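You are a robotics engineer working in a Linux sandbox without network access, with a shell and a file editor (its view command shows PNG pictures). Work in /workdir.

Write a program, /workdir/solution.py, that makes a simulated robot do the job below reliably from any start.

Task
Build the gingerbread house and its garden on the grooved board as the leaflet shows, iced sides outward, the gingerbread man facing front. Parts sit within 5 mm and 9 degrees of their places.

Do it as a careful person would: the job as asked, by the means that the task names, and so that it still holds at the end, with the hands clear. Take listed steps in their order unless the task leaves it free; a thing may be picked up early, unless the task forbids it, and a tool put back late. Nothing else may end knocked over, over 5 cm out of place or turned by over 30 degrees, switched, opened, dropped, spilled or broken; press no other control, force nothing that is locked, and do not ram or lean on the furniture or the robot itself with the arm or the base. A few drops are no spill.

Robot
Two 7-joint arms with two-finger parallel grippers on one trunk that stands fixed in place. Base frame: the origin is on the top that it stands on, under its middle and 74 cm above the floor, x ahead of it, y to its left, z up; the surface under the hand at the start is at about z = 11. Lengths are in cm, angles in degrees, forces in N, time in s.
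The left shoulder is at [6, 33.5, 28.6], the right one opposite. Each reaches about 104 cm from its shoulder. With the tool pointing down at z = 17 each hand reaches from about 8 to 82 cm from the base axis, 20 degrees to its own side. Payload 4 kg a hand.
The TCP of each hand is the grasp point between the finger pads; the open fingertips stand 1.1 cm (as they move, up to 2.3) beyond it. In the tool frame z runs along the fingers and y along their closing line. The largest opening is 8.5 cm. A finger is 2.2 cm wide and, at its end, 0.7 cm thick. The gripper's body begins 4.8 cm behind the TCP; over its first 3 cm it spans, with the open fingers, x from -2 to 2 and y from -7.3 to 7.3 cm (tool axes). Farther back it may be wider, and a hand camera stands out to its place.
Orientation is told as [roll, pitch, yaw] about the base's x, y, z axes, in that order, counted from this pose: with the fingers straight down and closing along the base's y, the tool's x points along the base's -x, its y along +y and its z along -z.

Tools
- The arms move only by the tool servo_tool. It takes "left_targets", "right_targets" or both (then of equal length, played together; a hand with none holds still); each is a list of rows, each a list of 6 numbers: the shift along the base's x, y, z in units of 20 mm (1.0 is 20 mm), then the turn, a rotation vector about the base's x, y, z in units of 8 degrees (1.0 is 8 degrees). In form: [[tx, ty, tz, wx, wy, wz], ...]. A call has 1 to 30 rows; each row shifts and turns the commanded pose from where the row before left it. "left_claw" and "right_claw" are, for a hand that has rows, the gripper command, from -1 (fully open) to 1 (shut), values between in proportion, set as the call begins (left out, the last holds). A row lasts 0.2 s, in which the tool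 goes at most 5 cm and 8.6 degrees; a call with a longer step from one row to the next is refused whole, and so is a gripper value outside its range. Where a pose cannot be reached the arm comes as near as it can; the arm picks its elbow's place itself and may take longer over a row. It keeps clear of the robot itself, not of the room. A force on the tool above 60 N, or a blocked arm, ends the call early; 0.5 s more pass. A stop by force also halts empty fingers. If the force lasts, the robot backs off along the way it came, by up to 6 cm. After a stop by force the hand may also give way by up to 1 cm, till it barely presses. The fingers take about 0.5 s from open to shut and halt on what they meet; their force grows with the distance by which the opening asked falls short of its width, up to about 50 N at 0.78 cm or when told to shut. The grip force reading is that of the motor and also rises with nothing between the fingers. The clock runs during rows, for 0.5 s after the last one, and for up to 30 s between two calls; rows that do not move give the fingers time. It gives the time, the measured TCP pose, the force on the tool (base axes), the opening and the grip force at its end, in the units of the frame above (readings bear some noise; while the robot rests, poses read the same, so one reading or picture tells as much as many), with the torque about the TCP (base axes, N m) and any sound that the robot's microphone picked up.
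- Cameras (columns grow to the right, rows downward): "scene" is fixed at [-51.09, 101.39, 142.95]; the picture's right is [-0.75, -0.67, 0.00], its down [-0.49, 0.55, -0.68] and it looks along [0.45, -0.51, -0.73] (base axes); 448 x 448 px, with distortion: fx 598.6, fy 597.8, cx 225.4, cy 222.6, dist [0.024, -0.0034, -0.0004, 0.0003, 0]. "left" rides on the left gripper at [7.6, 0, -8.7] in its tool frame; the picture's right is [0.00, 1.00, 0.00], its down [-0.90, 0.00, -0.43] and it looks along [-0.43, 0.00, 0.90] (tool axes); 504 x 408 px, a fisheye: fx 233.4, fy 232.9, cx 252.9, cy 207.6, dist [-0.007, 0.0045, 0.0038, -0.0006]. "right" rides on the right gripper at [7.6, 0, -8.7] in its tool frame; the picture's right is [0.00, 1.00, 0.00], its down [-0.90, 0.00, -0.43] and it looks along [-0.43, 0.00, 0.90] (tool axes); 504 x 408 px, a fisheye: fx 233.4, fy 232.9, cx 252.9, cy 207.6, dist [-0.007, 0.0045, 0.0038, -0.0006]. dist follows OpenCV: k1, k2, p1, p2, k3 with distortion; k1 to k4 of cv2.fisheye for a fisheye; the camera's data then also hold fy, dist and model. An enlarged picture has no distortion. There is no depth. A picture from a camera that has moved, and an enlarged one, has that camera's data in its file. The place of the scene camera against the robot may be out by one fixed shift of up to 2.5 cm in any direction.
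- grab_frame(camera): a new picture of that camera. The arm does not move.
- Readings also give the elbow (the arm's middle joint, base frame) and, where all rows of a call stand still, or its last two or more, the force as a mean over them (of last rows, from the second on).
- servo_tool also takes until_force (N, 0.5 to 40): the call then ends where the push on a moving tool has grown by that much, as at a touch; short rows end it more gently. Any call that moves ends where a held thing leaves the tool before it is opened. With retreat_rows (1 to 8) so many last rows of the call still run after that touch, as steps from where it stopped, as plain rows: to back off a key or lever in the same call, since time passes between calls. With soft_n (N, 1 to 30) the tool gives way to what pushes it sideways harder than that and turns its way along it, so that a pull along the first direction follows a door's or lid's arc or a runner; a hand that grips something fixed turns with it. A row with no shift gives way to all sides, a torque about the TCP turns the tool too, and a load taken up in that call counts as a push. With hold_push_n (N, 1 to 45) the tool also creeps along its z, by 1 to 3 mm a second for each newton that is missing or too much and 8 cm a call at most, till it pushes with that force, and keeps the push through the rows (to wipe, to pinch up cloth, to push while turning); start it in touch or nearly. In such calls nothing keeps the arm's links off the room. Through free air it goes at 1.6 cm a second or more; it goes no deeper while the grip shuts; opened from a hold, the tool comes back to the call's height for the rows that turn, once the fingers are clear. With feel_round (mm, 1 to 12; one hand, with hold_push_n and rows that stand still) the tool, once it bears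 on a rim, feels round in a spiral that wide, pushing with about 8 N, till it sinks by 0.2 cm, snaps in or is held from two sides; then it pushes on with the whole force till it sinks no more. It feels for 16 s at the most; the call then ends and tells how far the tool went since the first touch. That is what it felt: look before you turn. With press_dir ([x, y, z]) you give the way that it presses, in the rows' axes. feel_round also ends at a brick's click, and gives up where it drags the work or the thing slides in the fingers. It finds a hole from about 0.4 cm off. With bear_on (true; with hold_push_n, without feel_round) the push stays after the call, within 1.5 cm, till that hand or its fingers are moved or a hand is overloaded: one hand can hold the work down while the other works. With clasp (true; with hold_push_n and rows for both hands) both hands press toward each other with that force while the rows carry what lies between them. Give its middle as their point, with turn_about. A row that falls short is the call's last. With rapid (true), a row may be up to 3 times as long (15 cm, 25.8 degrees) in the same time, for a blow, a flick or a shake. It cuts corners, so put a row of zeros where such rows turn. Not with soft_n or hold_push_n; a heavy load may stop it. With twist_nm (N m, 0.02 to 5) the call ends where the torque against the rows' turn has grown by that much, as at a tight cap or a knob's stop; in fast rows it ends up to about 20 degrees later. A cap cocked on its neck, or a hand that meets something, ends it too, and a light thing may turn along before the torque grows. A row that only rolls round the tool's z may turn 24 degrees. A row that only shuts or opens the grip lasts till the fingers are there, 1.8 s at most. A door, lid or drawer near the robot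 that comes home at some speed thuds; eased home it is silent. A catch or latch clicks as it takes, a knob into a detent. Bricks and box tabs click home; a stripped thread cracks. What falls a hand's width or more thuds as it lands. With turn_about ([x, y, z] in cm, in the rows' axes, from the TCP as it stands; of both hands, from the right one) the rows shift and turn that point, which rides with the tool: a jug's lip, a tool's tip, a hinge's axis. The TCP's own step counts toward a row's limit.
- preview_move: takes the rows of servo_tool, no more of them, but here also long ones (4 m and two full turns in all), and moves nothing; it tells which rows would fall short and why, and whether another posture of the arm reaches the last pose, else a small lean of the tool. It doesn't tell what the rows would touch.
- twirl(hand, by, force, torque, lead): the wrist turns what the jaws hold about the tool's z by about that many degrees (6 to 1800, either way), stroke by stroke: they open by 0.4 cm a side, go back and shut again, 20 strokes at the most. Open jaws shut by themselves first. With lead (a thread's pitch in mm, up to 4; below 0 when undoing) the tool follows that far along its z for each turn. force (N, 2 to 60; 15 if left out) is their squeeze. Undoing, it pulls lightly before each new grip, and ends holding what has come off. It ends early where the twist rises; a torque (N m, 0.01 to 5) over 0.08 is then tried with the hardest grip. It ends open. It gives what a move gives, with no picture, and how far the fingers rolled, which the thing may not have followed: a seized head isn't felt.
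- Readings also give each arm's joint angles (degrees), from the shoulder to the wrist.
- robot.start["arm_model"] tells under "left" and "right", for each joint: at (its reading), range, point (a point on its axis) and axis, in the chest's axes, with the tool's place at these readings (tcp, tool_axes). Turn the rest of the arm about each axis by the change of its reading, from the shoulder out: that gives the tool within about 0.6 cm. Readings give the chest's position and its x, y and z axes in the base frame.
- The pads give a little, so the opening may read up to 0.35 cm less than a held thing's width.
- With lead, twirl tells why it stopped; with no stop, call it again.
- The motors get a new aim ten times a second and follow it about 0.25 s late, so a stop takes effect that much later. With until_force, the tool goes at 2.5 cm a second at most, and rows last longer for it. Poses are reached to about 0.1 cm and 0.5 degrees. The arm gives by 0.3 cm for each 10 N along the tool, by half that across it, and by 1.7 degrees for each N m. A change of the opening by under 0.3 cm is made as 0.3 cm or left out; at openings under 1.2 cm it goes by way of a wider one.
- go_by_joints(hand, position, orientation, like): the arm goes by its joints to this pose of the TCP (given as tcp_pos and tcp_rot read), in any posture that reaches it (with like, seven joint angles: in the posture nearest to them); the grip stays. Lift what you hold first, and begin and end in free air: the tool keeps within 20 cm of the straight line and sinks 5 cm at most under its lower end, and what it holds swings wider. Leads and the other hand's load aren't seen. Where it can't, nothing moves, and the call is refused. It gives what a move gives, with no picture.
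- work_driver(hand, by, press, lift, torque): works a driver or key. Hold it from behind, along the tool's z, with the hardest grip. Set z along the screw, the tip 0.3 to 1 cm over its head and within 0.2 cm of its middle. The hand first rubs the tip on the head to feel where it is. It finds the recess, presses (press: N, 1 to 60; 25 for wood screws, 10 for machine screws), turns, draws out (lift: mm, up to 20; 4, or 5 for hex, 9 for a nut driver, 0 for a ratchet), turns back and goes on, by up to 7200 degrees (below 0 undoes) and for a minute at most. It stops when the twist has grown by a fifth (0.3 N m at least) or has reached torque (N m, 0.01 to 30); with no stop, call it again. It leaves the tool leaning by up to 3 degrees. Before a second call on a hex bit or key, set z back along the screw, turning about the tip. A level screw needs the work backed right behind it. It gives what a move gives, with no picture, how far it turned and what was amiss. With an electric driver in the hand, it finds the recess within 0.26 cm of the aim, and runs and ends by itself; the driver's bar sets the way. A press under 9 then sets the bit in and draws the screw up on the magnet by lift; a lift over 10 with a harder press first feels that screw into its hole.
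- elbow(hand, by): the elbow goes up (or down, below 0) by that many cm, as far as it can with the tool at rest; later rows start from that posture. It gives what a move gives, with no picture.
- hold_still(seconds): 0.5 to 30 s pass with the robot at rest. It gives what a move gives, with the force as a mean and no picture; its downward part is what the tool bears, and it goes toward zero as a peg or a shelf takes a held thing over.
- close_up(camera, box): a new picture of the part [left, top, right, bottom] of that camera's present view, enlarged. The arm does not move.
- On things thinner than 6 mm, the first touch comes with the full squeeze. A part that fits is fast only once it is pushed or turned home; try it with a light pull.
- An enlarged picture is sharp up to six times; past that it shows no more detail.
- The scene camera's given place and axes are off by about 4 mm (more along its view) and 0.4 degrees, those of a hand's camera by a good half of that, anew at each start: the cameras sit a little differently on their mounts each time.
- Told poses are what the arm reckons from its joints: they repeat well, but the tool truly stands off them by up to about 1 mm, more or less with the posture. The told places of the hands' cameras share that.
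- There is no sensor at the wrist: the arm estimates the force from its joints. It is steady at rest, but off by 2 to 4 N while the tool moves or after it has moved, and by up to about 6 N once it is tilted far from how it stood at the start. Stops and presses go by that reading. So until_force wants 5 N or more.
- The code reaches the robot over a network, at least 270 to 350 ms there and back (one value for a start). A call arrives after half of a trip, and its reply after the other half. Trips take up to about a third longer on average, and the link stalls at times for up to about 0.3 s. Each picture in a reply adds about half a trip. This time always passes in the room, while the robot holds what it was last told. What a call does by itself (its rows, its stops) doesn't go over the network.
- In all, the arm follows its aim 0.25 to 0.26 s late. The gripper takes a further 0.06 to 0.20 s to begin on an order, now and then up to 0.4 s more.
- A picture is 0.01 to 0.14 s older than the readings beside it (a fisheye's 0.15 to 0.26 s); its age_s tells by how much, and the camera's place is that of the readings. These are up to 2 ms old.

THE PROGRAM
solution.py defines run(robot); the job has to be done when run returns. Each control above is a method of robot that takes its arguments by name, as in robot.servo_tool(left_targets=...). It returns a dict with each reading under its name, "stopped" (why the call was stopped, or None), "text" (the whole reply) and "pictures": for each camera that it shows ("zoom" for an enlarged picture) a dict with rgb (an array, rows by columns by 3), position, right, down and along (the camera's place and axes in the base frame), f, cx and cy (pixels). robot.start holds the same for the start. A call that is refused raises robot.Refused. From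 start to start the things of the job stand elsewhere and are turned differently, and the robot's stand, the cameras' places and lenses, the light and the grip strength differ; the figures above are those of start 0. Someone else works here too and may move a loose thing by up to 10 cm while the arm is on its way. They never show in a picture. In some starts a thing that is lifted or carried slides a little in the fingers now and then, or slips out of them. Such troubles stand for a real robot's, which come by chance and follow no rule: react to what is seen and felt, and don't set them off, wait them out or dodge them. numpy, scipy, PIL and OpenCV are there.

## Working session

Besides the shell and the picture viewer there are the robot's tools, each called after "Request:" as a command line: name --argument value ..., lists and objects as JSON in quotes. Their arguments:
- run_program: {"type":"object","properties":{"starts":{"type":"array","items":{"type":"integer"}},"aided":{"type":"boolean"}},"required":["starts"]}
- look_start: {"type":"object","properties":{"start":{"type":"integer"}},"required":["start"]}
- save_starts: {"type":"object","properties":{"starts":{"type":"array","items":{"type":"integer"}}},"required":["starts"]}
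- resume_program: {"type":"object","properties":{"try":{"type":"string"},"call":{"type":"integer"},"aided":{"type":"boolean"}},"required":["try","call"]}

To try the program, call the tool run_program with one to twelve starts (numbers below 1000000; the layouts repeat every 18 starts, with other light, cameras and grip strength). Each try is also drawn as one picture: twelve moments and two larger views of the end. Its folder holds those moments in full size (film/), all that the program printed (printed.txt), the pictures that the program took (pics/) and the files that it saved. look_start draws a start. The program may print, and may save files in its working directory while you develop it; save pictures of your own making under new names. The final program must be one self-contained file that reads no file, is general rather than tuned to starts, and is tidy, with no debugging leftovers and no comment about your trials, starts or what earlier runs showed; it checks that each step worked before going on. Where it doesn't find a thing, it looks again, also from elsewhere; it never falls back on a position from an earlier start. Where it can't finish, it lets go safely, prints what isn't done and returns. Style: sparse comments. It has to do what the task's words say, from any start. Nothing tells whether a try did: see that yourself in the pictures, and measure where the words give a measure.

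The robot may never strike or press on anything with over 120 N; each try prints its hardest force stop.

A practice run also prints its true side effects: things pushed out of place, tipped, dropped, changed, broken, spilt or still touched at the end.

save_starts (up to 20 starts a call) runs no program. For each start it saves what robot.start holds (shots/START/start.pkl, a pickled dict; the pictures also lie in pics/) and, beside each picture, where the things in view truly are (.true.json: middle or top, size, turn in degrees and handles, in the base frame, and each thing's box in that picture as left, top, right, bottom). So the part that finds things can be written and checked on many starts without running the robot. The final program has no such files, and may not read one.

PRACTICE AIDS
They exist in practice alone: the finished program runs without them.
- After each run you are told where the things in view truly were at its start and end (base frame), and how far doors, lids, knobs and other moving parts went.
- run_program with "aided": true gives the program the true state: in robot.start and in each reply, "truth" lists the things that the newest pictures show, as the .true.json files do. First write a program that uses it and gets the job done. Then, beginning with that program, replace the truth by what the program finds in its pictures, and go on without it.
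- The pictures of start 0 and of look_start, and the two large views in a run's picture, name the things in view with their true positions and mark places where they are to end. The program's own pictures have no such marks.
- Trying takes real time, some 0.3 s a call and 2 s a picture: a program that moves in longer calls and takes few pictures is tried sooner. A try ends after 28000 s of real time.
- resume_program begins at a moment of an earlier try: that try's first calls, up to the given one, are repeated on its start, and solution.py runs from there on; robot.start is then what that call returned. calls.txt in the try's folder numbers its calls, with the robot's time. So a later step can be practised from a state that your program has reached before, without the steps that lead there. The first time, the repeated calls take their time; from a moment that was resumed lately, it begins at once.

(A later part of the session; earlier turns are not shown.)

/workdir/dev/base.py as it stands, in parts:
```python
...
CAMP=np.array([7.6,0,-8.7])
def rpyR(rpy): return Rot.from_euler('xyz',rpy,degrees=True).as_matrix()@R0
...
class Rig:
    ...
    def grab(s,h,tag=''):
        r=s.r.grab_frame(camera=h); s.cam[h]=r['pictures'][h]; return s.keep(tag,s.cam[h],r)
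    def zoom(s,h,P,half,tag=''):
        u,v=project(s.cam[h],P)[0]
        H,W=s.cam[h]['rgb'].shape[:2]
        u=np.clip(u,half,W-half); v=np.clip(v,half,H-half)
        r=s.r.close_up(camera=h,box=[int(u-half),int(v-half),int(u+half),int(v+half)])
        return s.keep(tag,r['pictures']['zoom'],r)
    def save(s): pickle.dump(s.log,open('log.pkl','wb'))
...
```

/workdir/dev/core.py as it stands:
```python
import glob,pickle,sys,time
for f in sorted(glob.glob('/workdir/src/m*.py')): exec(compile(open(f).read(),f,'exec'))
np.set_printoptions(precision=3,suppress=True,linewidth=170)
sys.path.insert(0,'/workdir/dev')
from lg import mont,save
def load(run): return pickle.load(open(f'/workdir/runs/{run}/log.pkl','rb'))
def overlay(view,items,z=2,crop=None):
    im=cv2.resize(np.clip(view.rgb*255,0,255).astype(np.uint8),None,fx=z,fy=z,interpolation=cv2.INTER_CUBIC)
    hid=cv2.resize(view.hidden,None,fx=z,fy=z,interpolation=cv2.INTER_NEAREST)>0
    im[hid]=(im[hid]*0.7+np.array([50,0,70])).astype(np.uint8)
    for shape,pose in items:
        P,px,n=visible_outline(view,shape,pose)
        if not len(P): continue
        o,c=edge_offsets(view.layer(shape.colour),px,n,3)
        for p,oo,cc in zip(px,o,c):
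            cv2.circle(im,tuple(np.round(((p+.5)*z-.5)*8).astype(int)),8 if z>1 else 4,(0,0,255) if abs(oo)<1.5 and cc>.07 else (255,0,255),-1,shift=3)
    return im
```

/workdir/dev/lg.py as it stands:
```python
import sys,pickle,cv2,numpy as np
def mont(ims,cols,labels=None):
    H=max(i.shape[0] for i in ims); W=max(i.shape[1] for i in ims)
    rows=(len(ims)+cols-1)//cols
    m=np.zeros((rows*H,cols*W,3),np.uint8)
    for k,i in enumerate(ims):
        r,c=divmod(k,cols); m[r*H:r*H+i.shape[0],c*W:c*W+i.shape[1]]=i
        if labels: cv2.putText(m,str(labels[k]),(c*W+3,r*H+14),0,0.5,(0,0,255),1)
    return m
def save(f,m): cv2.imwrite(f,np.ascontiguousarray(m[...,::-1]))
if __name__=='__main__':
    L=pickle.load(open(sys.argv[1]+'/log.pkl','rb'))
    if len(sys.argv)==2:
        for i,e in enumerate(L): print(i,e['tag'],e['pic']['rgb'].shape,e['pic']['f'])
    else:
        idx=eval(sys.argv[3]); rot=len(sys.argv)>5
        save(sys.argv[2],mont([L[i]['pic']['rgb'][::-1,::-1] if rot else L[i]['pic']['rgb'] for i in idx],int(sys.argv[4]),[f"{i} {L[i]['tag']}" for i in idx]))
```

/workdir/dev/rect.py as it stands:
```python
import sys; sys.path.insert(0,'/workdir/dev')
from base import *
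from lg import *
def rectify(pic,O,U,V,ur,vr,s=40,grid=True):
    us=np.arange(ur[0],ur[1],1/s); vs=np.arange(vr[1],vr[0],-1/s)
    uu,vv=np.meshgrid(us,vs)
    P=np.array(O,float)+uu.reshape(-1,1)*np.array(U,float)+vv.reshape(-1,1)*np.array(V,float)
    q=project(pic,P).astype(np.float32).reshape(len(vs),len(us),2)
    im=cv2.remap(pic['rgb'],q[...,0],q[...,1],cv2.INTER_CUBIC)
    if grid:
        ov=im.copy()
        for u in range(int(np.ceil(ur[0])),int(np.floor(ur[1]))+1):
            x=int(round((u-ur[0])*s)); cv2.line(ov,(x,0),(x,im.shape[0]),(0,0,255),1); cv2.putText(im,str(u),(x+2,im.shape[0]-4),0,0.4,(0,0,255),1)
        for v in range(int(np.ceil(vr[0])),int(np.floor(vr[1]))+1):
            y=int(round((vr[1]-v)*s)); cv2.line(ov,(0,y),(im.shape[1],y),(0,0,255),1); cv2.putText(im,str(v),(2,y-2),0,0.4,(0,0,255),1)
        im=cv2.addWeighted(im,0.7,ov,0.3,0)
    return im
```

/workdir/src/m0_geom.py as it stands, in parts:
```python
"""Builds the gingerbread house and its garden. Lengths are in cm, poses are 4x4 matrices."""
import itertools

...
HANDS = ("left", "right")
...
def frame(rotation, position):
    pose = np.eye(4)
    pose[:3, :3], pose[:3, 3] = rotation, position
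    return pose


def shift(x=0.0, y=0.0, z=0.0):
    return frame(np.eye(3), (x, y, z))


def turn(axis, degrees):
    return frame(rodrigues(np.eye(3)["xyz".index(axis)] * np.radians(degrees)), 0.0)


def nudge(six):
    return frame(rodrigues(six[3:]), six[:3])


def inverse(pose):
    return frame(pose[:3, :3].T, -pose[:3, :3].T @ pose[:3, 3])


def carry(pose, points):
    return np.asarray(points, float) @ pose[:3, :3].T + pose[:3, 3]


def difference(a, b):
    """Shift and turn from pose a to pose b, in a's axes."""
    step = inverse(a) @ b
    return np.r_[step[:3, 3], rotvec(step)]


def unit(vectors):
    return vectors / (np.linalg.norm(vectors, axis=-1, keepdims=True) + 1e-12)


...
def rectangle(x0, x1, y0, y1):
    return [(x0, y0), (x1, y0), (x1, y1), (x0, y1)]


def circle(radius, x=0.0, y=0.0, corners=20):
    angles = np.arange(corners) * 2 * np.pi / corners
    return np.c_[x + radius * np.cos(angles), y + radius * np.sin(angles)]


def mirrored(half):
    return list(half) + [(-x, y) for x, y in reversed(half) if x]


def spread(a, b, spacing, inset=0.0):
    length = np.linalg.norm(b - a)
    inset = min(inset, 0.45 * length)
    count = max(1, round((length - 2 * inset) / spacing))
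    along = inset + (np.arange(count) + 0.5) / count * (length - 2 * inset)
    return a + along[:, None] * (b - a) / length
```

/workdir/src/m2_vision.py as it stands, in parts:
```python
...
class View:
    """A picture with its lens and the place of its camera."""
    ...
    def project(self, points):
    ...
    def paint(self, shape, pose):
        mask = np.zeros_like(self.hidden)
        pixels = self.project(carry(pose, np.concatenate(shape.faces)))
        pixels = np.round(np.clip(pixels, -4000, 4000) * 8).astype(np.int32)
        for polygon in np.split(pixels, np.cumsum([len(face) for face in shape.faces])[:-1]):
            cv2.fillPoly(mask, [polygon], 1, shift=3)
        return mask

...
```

View /workdir/dev/a.png

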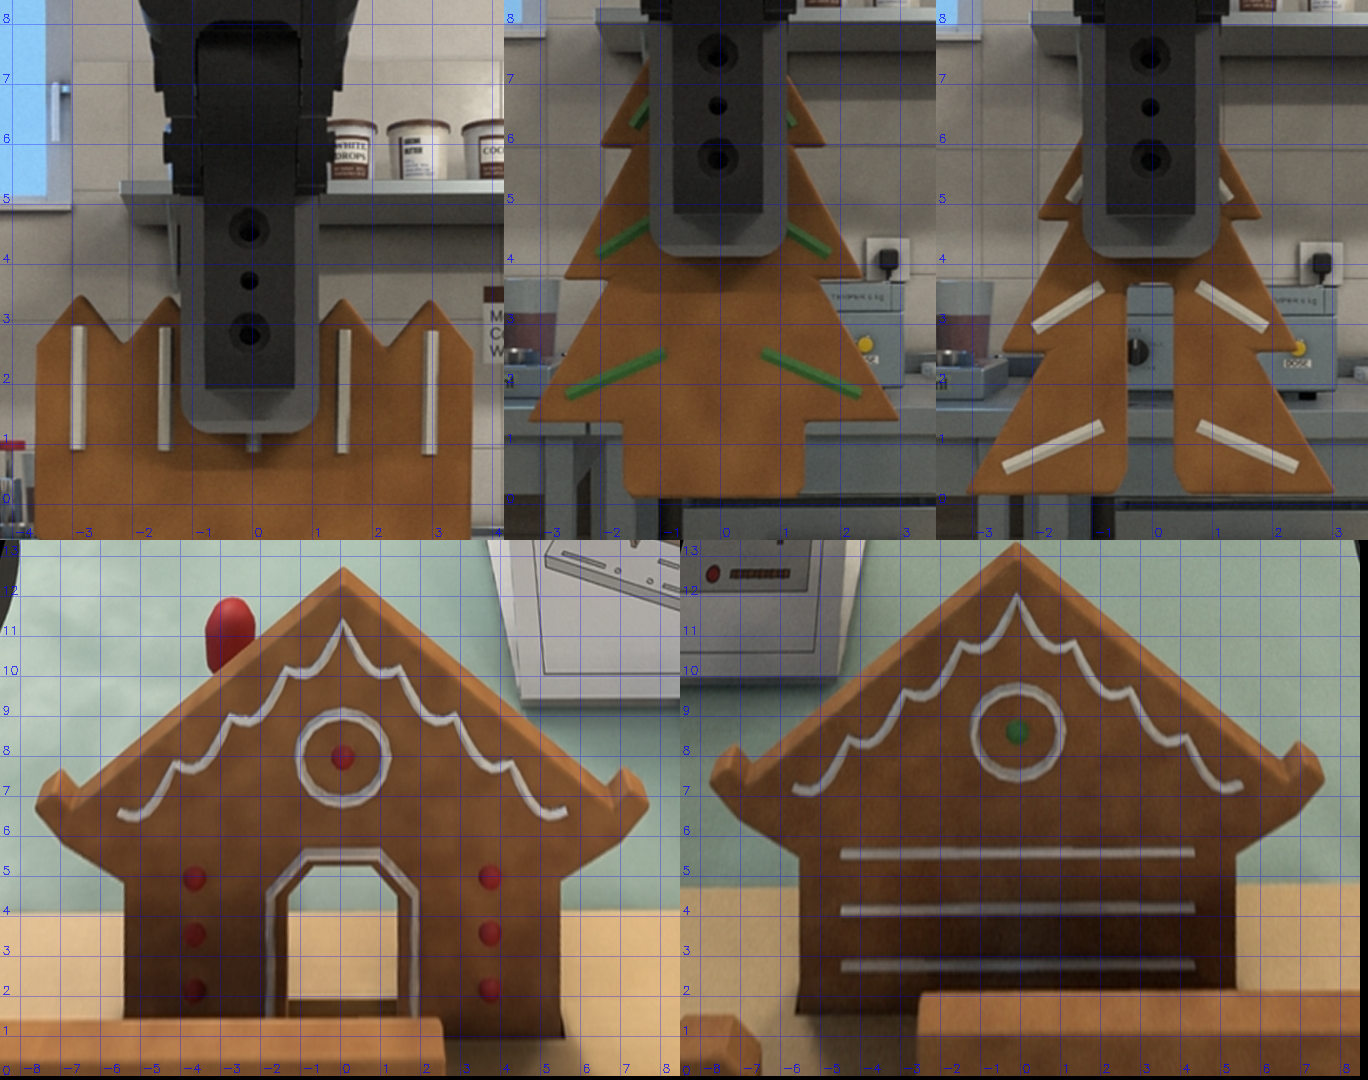

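```bash
cd /workdir; cat > dev/t9.py <<'E'
from rect import *
L=pickle.load(open('runs/004_start11/log.pkl','rb'))
def best(idx,P):
    return min(idx,key=lambda i:np.linalg.norm(project(L[i]['pic'],P)[0]-252))
ims=[]
for idx,P,w,dz in ((range(21,26),[38.15,26.7,.4],2.2,-.4),(range(32,37),[38.15,-15.3,.4],2.8,.25),(range(21,26),[33.15,28.9,.4],3.4,-.4)):
    i=best(idx,np.array(P)+[0,0,4]); print(i)
    ims.append(rectify(L[i]['pic'],np.array(P)+[0,0,dz],[0,-1,0],[0,0,1],(-w,w),(0,9),s=60))
from core import *
B=shift(37.2,7.2,0)@turn('z',-97)
V=[View(L[i]['pic']) for i in range(11,19)]
B,q=fit(BOARD,B,[V[1]],[1,1,.5,1,1,3],[1,.6,.3,.15,.1])
g=rectify(L[13]['pic'],carry(B,[8.5,-11.18,0]),B[:3,0],B[:3,2],(-4,4),(-1,2.5),s=50); g=np.clip(g*2.2,0,255).astype(np.uint8)
save('dev/a.png',np.hstack(ims+[cv2.copyMakeBorder(g,0,540-g.shape[0],0,0,0)]))
E
python3 dev/t9.py
```

```text
21
32
23
```

View /workdir/dev/a.png

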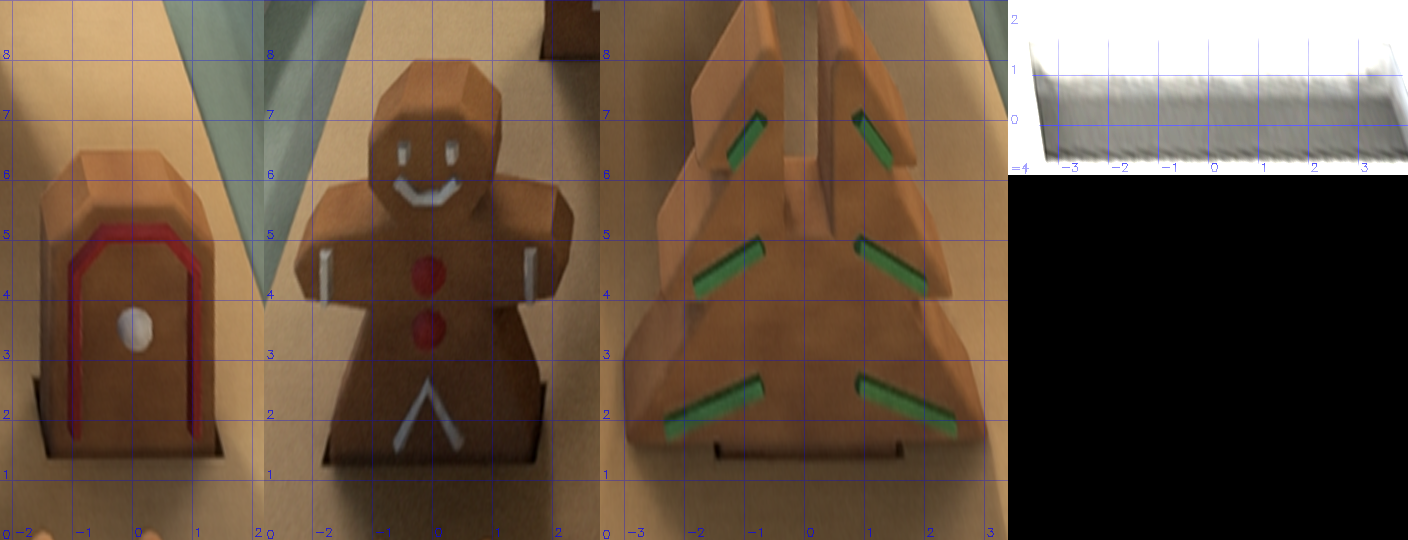

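```bash
cd /workdir; cat > src/m1_shapes.py <<'E'


# ---------------------------------------------------------------- shapes

FLAT, UPRIGHT, SIDEWAYS = np.eye(4), turn("x", 90), turn("z", 90) @ turn("x", 90)


class Shape:
    """A solid made of prisms, each given as (outline, low, high, placement)."""

    def __init__(self, prisms, colour="biscuit", spacing=0.3):
        self.colour, self.spacing, self.prisms, self.faces = colour, spacing, [], []
        for outline, low, high, place in prisms:
            ring = np.array(outline, float)
            if cv2.contourArea(ring.astype(np.float32), True) < 0:
                ring = ring[::-1]
            lower, upper = (carry(place, np.c_[ring, np.full(len(ring), z)]) for z in (low, high))
            axis = place[:3, 2]
            sides = unit(np.cross(np.roll(lower, -1, 0) - lower, axis))
            self.prisms.append((lower, upper, sides, axis))
            self.faces += [lower, upper, *np.stack([lower, np.roll(lower, -1, 0), np.roll(upper, -1, 0), upper], 1)]
        self.corners = np.concatenate([np.r_[lower, upper] for lower, upper, _, _ in self.prisms])
        self.middle = (self.corners.min(0) + self.corners.max(0)) / 2
        self.radius = np.linalg.norm(self.corners - self.middle, axis=1).max()

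    def edges(self):
        for lower, upper, sides, axis in self.prisms:
            for i in range(len(lower)):
                yield lower[i - 1], lower[i], sides[i - 1], -axis
                yield upper[i - 1], upper[i], sides[i - 1], axis
                if np.cross(sides[i - 1], sides[i]) @ axis > 0:
                    yield lower[i], upper[i], sides[i - 1], sides[i]

    @cached_property
    def samples(self):
        return np.array([np.r_[p, unit(b - a), first, second] for a, b, first, second in self.edges()
                         for p in spread(a, b, self.spacing, 0.15)])

    @cached_property
    def cloud(self):
        points = np.concatenate([self.corners] + [spread(a, b, 0.7) for a, b, _, _ in self.edges()])
        return points[np.unique(np.round(points / 0.25), axis=0, return_index=True)[1]]

    @cached_property
    def planes(self):
        normals = [np.r_[sides, [-axis, axis]] for _, _, sides, axis in self.prisms]
        anchors = [np.r_[lower, lower[:1], upper[:1]] for lower, upper, _, _ in self.prisms]
        starts = np.cumsum([0] + [len(n) for n in normals[:-1]])
        normals, anchors = np.concatenate(normals), np.concatenate(anchors)
        return normals.T, (normals * anchors).sum(1), starts

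    def gap(self, points):
        """A lower bound of the points' distance from this shape, if its prisms are convex."""
        normals, offsets, starts = self.planes
        return np.maximum.reduceat(points @ normals - offsets, starts, axis=1).min(initial=np.inf)

    def outline(self, eye):
        """Points, directions and outward normals of the edges that are in silhouette from eye."""
        points, along, first, second = np.split(self.samples, 4, axis=1)
        sight = eye - points
        keep = ((first * sight).sum(1) > 0) != ((second * sight).sum(1) > 0)
        return points[keep], along[keep], (first + second)[keep]


class Slab(Shape):
    """A flat block, known by the rims of its top and of the holes in it."""

    def __init__(self, outline, height, holes, islands, colour):
        super().__init__([(outline, 0.0, height, FLAT)], colour)
        rims = []
        for rings, sign, spacing in (([outline], 1, 0.5), (islands, 1, 0.35), (holes, -1, 0.3)):
            for ring in rings:
                ring = np.c_[np.array(ring, float), np.full(len(ring), height)]
                for a, b in zip(ring, np.roll(ring, -1, 0)):
                    along = unit(b - a)
                    outward = sign * np.array([along[1], -along[0], 0.0])
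                    rims += [np.r_[p, along, outward] for p in spread(a, b, spacing, 0.2)]
        self.rims = np.array(rims)

    def outline(self, eye):
        return np.split(self.rims, 3, axis=1)


THICK, GROOVE, TOP, SEAT = 0.7, 0.76, 1.8, 0.6


def plate(half_outline):
    return Shape([(mirrored(half_outline), -THICK / 2, THICK / 2, UPRIGHT)])


def slot(u, v, length, width=GROOVE):
    return rectangle(u - length / 2, u + length / 2, v - width / 2, v + width / 2)


def box(x0, x1, y0, y1, z0, z1):
    return rectangle(x0, x1, y0, y1), z0, z1, FLAT


BOARD = Slab(
    slot(0, 0, 29, 25), TOP,
    [slot(0, 4.5, 11.06, 12.04), slot(-2.2, -3.39, GROOVE, 2.86), slot(4.2, -6.0, 3.46)]
    + [slot(s * 10.6, -4.8, 3.06) for s in (-1, 1)] + [slot(s * 8.5, -10.8, 7.26) for s in (-1, 1)]
    + [circle(0.5, s * 2.7, -10.8, 10) for s in (-1, 1)],
    [slot(0, 4.5, 9.54, 10.52)], "white")
RACK = Slab(rectangle(-10.0, 10.0, -17.5, 2.5), 1.6, [], [], "biscuit")

TIERS = [(3.1, 0.0), (1.75, 2.38), (2.5, 2.38), (1.2, 4.58), (1.9, 4.58)]
EAVES = [(5.5, 0.0), (5.5, 5.3), (7.0, 6.3), (7.75, 7.1), (7.2, 7.65), (6.65, 6.95), (0.0, 12.5)]
SHAPES = {
    "wall": plate([(5.25, 0.0), (5.25, 7.4)]),
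    "plain gable": plate(EAVES),
    "doorway gable": plate([(0.0, 5.7), (0.7, 5.7), (1.4, 4.8), (1.4, 0.0)] + EAVES),
    "door": plate([(1.4, 0.0), (1.4, 4.4), (0.7, 5.3)]),
    "lower tree": plate([(1.5, 0.0), (1.5, 1.3)] + [(x, z + 1.3) for x, z in TIERS]
                        + [(0.65, 7.8), (0.38, 7.6), (0.38, 4.9)]),
    "upper tree": plate([(0.38, 3.5), (0.38, 0.3), (0.58, 0.0)] + TIERS + [(0.0, 8.0)]),
    "fence": plate([(3.6, 0.0), (3.6, 3.4), (2.88, 4.2), (2.16, 3.4), (1.44, 4.2), (0.72, 3.4), (0.0, 4.2)]),
    "man": plate([(1.7, 0.0), (1.7, 1.25), (1.05, 3.8), (2.0, 3.9), (2.3, 4.4), (2.0, 4.9), (0.6, 5.2),
                  (1.0, 5.7), (1.0, 6.45), (0.5, 7.0)]),
}


@cache
def gripper(opening, whole=True):
    """The hand in the tool frame; without whole, only what its own camera sees of it."""
    half, back = opening / 2, 1.2 * (opening / 8.5) ** 2.7
    prisms = [(mirrored([(1.6, -5.0), (4.3, -8.3), (4.3, -10.0)]), -1.85, 1.85, SIDEWAYS)]
    for side in (-1, 1):
        knuckle = [(half + 0.2, 1.45), (half + 1.5, 1.45), (half + 3.3, 2.1), (half + 3.7, 2.7), (half + 0.2, 3.3)]
        links = [(half + 3.7, 2.7 + back), (6.5 + 0.25 * half, 6.4 + 0.65 * half),
                 (6.2 + 0.2 * half, 7.3 + 0.6 * half), (3.0, 6.0 + 0.6 * half), (half + 0.2, 3.3 + back)]
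        for outline, lift, width in ((rectangle(half, half + 0.7, -2.35, 1.5), back, 1.1),
                                     (rectangle(half, half + 1.4, -1.7, 2.0), back, 0.8),
                                     (knuckle, back, 1.45), (links, 0.0, 1.85)):
            hull = cv2.convexHull(np.float32([(side * y, -h - lift) for y, h in outline]))[:, 0]
            prisms.append((hull, -width, width, SIDEWAYS))
    if whole:
        prisms += [(circle(4.1, corners=8), -31.0, -10.0, FLAT), box(3.5, 9.9, -1.5, 1.5, -12.5, -8.4),
                   box(-5.7, -3.0, -1.6, 1.6, -12.5, -8.3), box(3.0, 8.2, -4.6, 4.6, -18.0, -13.2)]
    return Shape(prisms)
E
sed -i 's/^import itertools/import itertools\nfrom functools import cache, cached_property/' src/m0_geom.py
cat > dev/t10.py <<'E'
from core import *
from scipy.optimize import least_squares
def rd(s,h): return frame(Rotation.from_euler('xyz',s[h+'_tcp_rot'],degrees=True).as_matrix()@np.diag([-1.,1,-1]),s[h+'_tcp_pos'])
def hide(v,items):
    for s,p in items: v.hidden|=v.paint(s,p)
    v.hidden=cv2.dilate(v.hidden,np.ones((9,9),np.uint8))
ims=[]
for st in (1,6,7,14,15):
    L=load(f'007_start{st}')
    b=[t for t in L[0]['truth'] if 'board' in t['name']][0]
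    B0=shift(*b['centre'][:2])@turn('z',b['yaw'])
    for h in HANDS:
        obs=[]
        for e in L[:8]:
            if not e['tag'].endswith(h): continue
            v=View(e['pic']); hide(v,[(gripper(8.5,False),v.tool)])
            B,q=fit(BOARD,B0,[v],[1,1,1,1,1,2],[1,.6,.4,.3,.2])
            if st==6: ims.append(overlay(v,[(BOARD,B)],1))
            if q[0,1]>300: obs.append((v.tool,inverse(v.pose)@B,rd(e['state'],h),q[0]))
        for k in (0,2):
            def res(x): return np.concatenate([difference(B0@nudge(x[6:]),o[k]@MOUNT@nudge(x[:6])@o[1])/np.r_[[.04]*3,[.002]*3] for o in obs]+[x[:6]/np.r_[[.3]*3,[.006]*3],x[8:11]/[.03,.001,.001]])
            r=least_squares(res,np.zeros(12)); R=r.fun[:6*len(obs)].reshape(-1,6)*np.r_[[.04]*3,[np.degrees(.002)]*3]
            print(st,h,k,len(obs),[int(o[3][1]) for o in obs],'mount',r.x[:3],np.degrees(r.x[3:6]),'B',r.x[6:8],'rms',np.sqrt((R**2).mean(0)))
save('dev/a.png',mont(ims,4))
E
python3 dev/t10.py
```

```text
1 left 0 3 [655, 612, 628] mount [ 0.038  0.016 -0.11 ] [ 0.026 -0.116 -0.105] B [ 0.105 -0.004] rms [0.009 0.015 0.047 0.076 0.177 0.042]
1 left 2 3 [655, 612, 628] mount [ 0.021  0.022 -0.14 ] [-0.018 -0.084 -0.228] B [-0.005  0.109] rms [0.028 0.019 0.044 0.087 0.158 0.066]
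1 right 0 3 [668, 625, 623] mount [0.037 0.136 0.079] [-0.133 -0.066  0.064] B [-0.068  0.092] rms [0.038 0.026 0.015 0.02  0.099 0.02 ]
1 right 2 3 [668, 625, 623] mount [0.103 0.154 0.105] [-0.116 -0.257  0.249] B [-0.062  0.261] rms [0.031 0.02  0.013 0.062 0.116 0.096]
6 left 0 3 [668, 560, 505] mount [0.392 0.126 0.397] [-0.054  0.064 -0.18 ] B [-0.191  0.371] rms [0.04  0.031 0.062 0.16  0.291 0.053]
6 left 2 3 [668, 560, 505] mount [0.376 0.133 0.447] [-0.113  0.099 -0.311] B [-0.047  0.446] rms [0.06  0.049 0.082 0.141 0.352 0.051]
6 right 0 3 [665, 540, 528] mount [0.132 0.005 0.449] [-0.113 -0.261  0.1  ] B [0.017 0.073] rms [0.018 0.023 0.088 0.095 0.2   0.013]
6 right 2 3 [665, 540, 528] mount [0.161 0.072 0.428] [-0.106 -0.316  0.236] B [-0.09   0.114] rms [0.023 0.022 0.088 0.092 0.205 0.122]
7 left 0 3 [668, 467, 436] mount [0.259 0.073 0.212] [ 0.046 -0.353  0.192] B [-0.158  0.064] rms [0.03  0.035 0.076 0.175 0.131 0.062]
7 left 2 3 [668, 467, 436] mount [0.205 0.063 0.313] [ 0.01  -0.029 -0.275] B [0.104 0.21 ] rms [0.023 0.023 0.065 0.146 0.199 0.069]
7 right 0 3 [668, 456, 445] mount [0.1   0.086 0.388] [ 0.032 -0.015  0.336] B [-0.005  0.177] rms [0.03  0.025 0.053 0.129 0.244 0.031]
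7 right 2 3 [668, 456, 445] mount [0.167 0.084 0.331] [ 0.059 -0.012  0.403] B [-0.004  0.274] rms [0.043 0.032 0.051 0.088 0.249 0.07 ]
14 left 0 3 [668, 463, 430] mount [0.171 0.229 0.049] [ 0.025  0.089 -0.354] B [0.099 0.154] rms [0.015 0.022 0.074 0.198 0.194 0.086]
14 left 2 3 [668, 463, 430] mount [0.239 0.248 0.014] [-0.005 -0.167  0.12 ] B [-0.158 -0.029] rms [0.042 0.038 0.074 0.215 0.162 0.055]
14 right 0 3 [668, 452, 442] mount [ 0.139  0.361 -0.103] [0.095 0.178 0.281] B [-0.044  0.028] rms [0.021 0.022 0.06  0.136 0.217 0.034]
14 right 2 3 [668, 452, 442] mount [ 0.122  0.361 -0.14 ] [0.048 0.158 0.1  ] B [-0.003  0.094] rms [0.019 0.018 0.039 0.121 0.215 0.033]
15 left 0 3 [664, 615, 614] mount [ 0.056  0.178 -0.277] [ 0.022  0.271 -0.298] B [-0.167  0.011] rms [0.008 0.01  0.039 0.075 0.049 0.062]
15 left 2 3 [664, 615, 614] mount [ 0.088  0.179 -0.257] [ 0.054  0.156 -0.119] B [-0.132  0.094] rms [0.005 0.011 0.053 0.088 0.06  0.005]
15 right 0 3 [664, 619, 608] mount [ 0.082  0.059 -0.173] [ 0.06  -0.096  0.242] B [0.078 0.005] rms [0.038 0.024 0.017 0.112 0.161 0.015]
15 right 2 3 [664, 619, 608] mount [ 0.092  0.122 -0.199] [ 0.041 -0.094  0.098] B [ 0.076 -0.019] rms [0.011 0.018 0.071 0.154 0.154 0.109]
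```

View /workdir/dev/a.png

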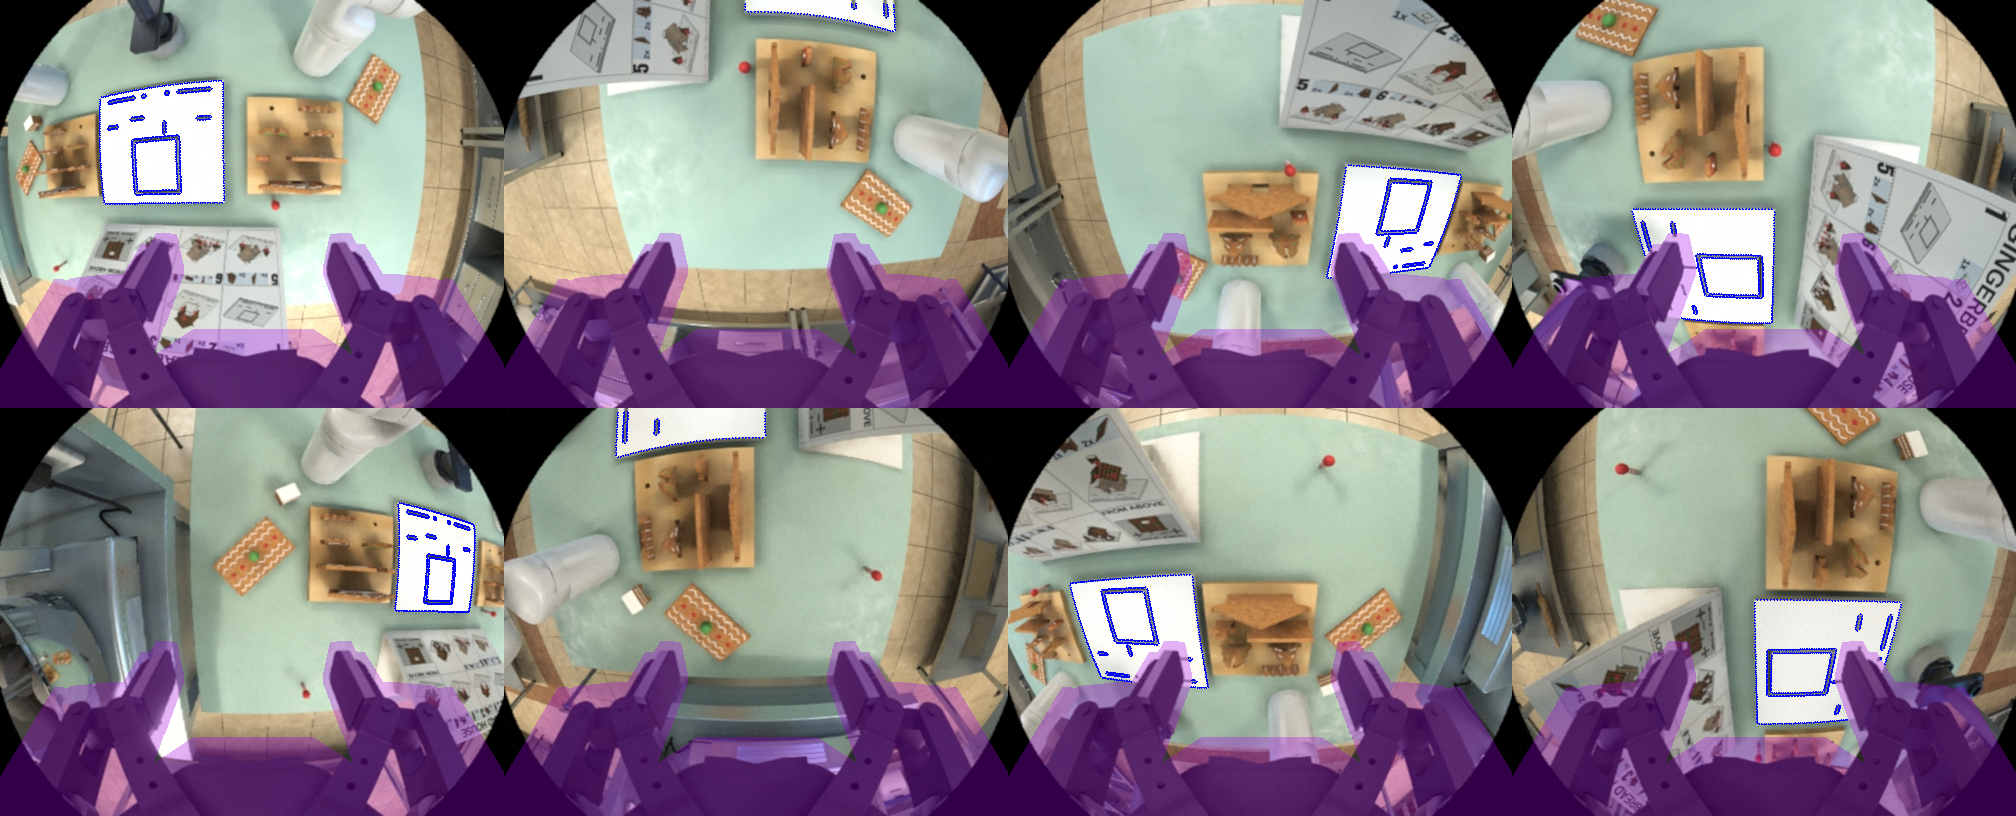

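```bash
cd /workdir; cat > dev/x5.py <<'E'
import io,contextlib
def run(robot):
    g=Rig(robot); L,Rr='left','right'
    def quiet(f,*a,**k):
        with contextlib.redirect_stdout(io.StringIO()) as b: r=f(*a,**k)
        if g.s['stopped']: print('STOP',g.s['stopped'])
        return r
    mv=lambda *a,**k: quiet(g.move,*a,**k)
    def ladder(name,asks,wide):
        o=[]
        for a in asks:
            quiet(g.claw,L,wide,1); quiet(g.claw,L,a,3); o.append(f"{a}:{g.s['left_opening']}/{g.s['left_gripper_force']}")
            if g.s['left_gripper_force']>20: break
        print(name,' '.join(o))
    def hold(ask,wide):
        for k in range(8):
            quiet(g.claw,L,wide,1); quiet(g.claw,L,ask-.03*k,3)
            print(f"hold {ask-.03*k:.2f}:{g.s['left_opening']}/{g.s['left_gripper_force']}",end=' ')
            if g.s['left_gripper_force']>2.5: break
        print()
    try:
        T=robot.start['truth']; N={t['name']:t for t in T}
        b=np.array(N['grooved board']['centre']); gx,gy,_=N['doorway gable']['centre']
        post=max((t['centre'] for t in T if 'post' in t['name']),key=lambda c:c[1]); roof=max((t['centre'] for t in T if 'roof' in t['name']),key=lambda c:c[1])
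        S=np.array([b[0]-6,b[1]+2,25.])
        quiet(g.joints,L,[36,30,32],(0,0,180),like=[0,10,0,100,0,70,0])
        quiet(g.joints,Rr,[32,-25,32],(0,0,90),like=[15,10,0,100,0,70,-100])
        R=Rot.from_euler('x',35,degrees=True).as_matrix()@rpyR((0,0,90))
        mv(Rr,S+[0,-26,7]-R@CAMP,R); g.grab(Rr,'obs')
        def station(name):
            mv(L,S,(0,0,180)); quiet(g.move,L,S); g.zoom(Rr,S-[0,0,3],55,name+' obs'); g.zoom(Rr,b,110,name+' obsboard'); g.grab(L,name+' own'); g.zoom(L,S-[0,0,4],70,name+' ownz')
        for name,c,z,w in(('post',post,6.6,1.72),('roof',roof,3.3,2.12)):
            x,y=c[:2]
            mv(L,[x,y,26],(0,0,180),claw=1-2*4/8.5); mv(L,[x,y,z+9]); g.grab(L,name); g.zoom(L,[x,y,2],60 if name=='post' else 130,name+' look'); mv(L,[x,y,z],step=2)
            hold(w,4); mv(L,[x,y,26],step=3); station(name); print(name,g.s['left_opening'],g.s['left_gripper_force'])
            mv(L,[x,y,26]); mv(L,[x,y,z+1]); mv(L,[x,y,z+.05],step=.5)
            ladder(name,[round(w-d,2) for d in(.1,.1,.15,.2,.25,.3,.4,.5)],4)
            quiet(g.claw,L,4); mv(L,[x,y,26])
        asks=[.66,.66,.62,.62,.62,.58,.58,.58,.54,.54,.5,.5,.45,.4]
        for name,x,y,z in (('upper',gx-10,gy+4.6,9.3),('lower',gx-10,gy-4.6,8.2),('door',gx-5,gy-6.8,6.0),('wall',gx-5,gy+5.0,8.2)):
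            mv(L,[x,y,22],(0,0,90),claw=1-2*1.9/8.5); mv(L,[x,y,z+3]); mv(L,[x,y,z],step=1)
            ladder(name,asks,1.9); quiet(g.claw,L,1.9); mv(L,[x,y,22])
    finally: g.save()
E
cat dev/base.py dev/x5.py > solution.py
```

```text
(no output)
```

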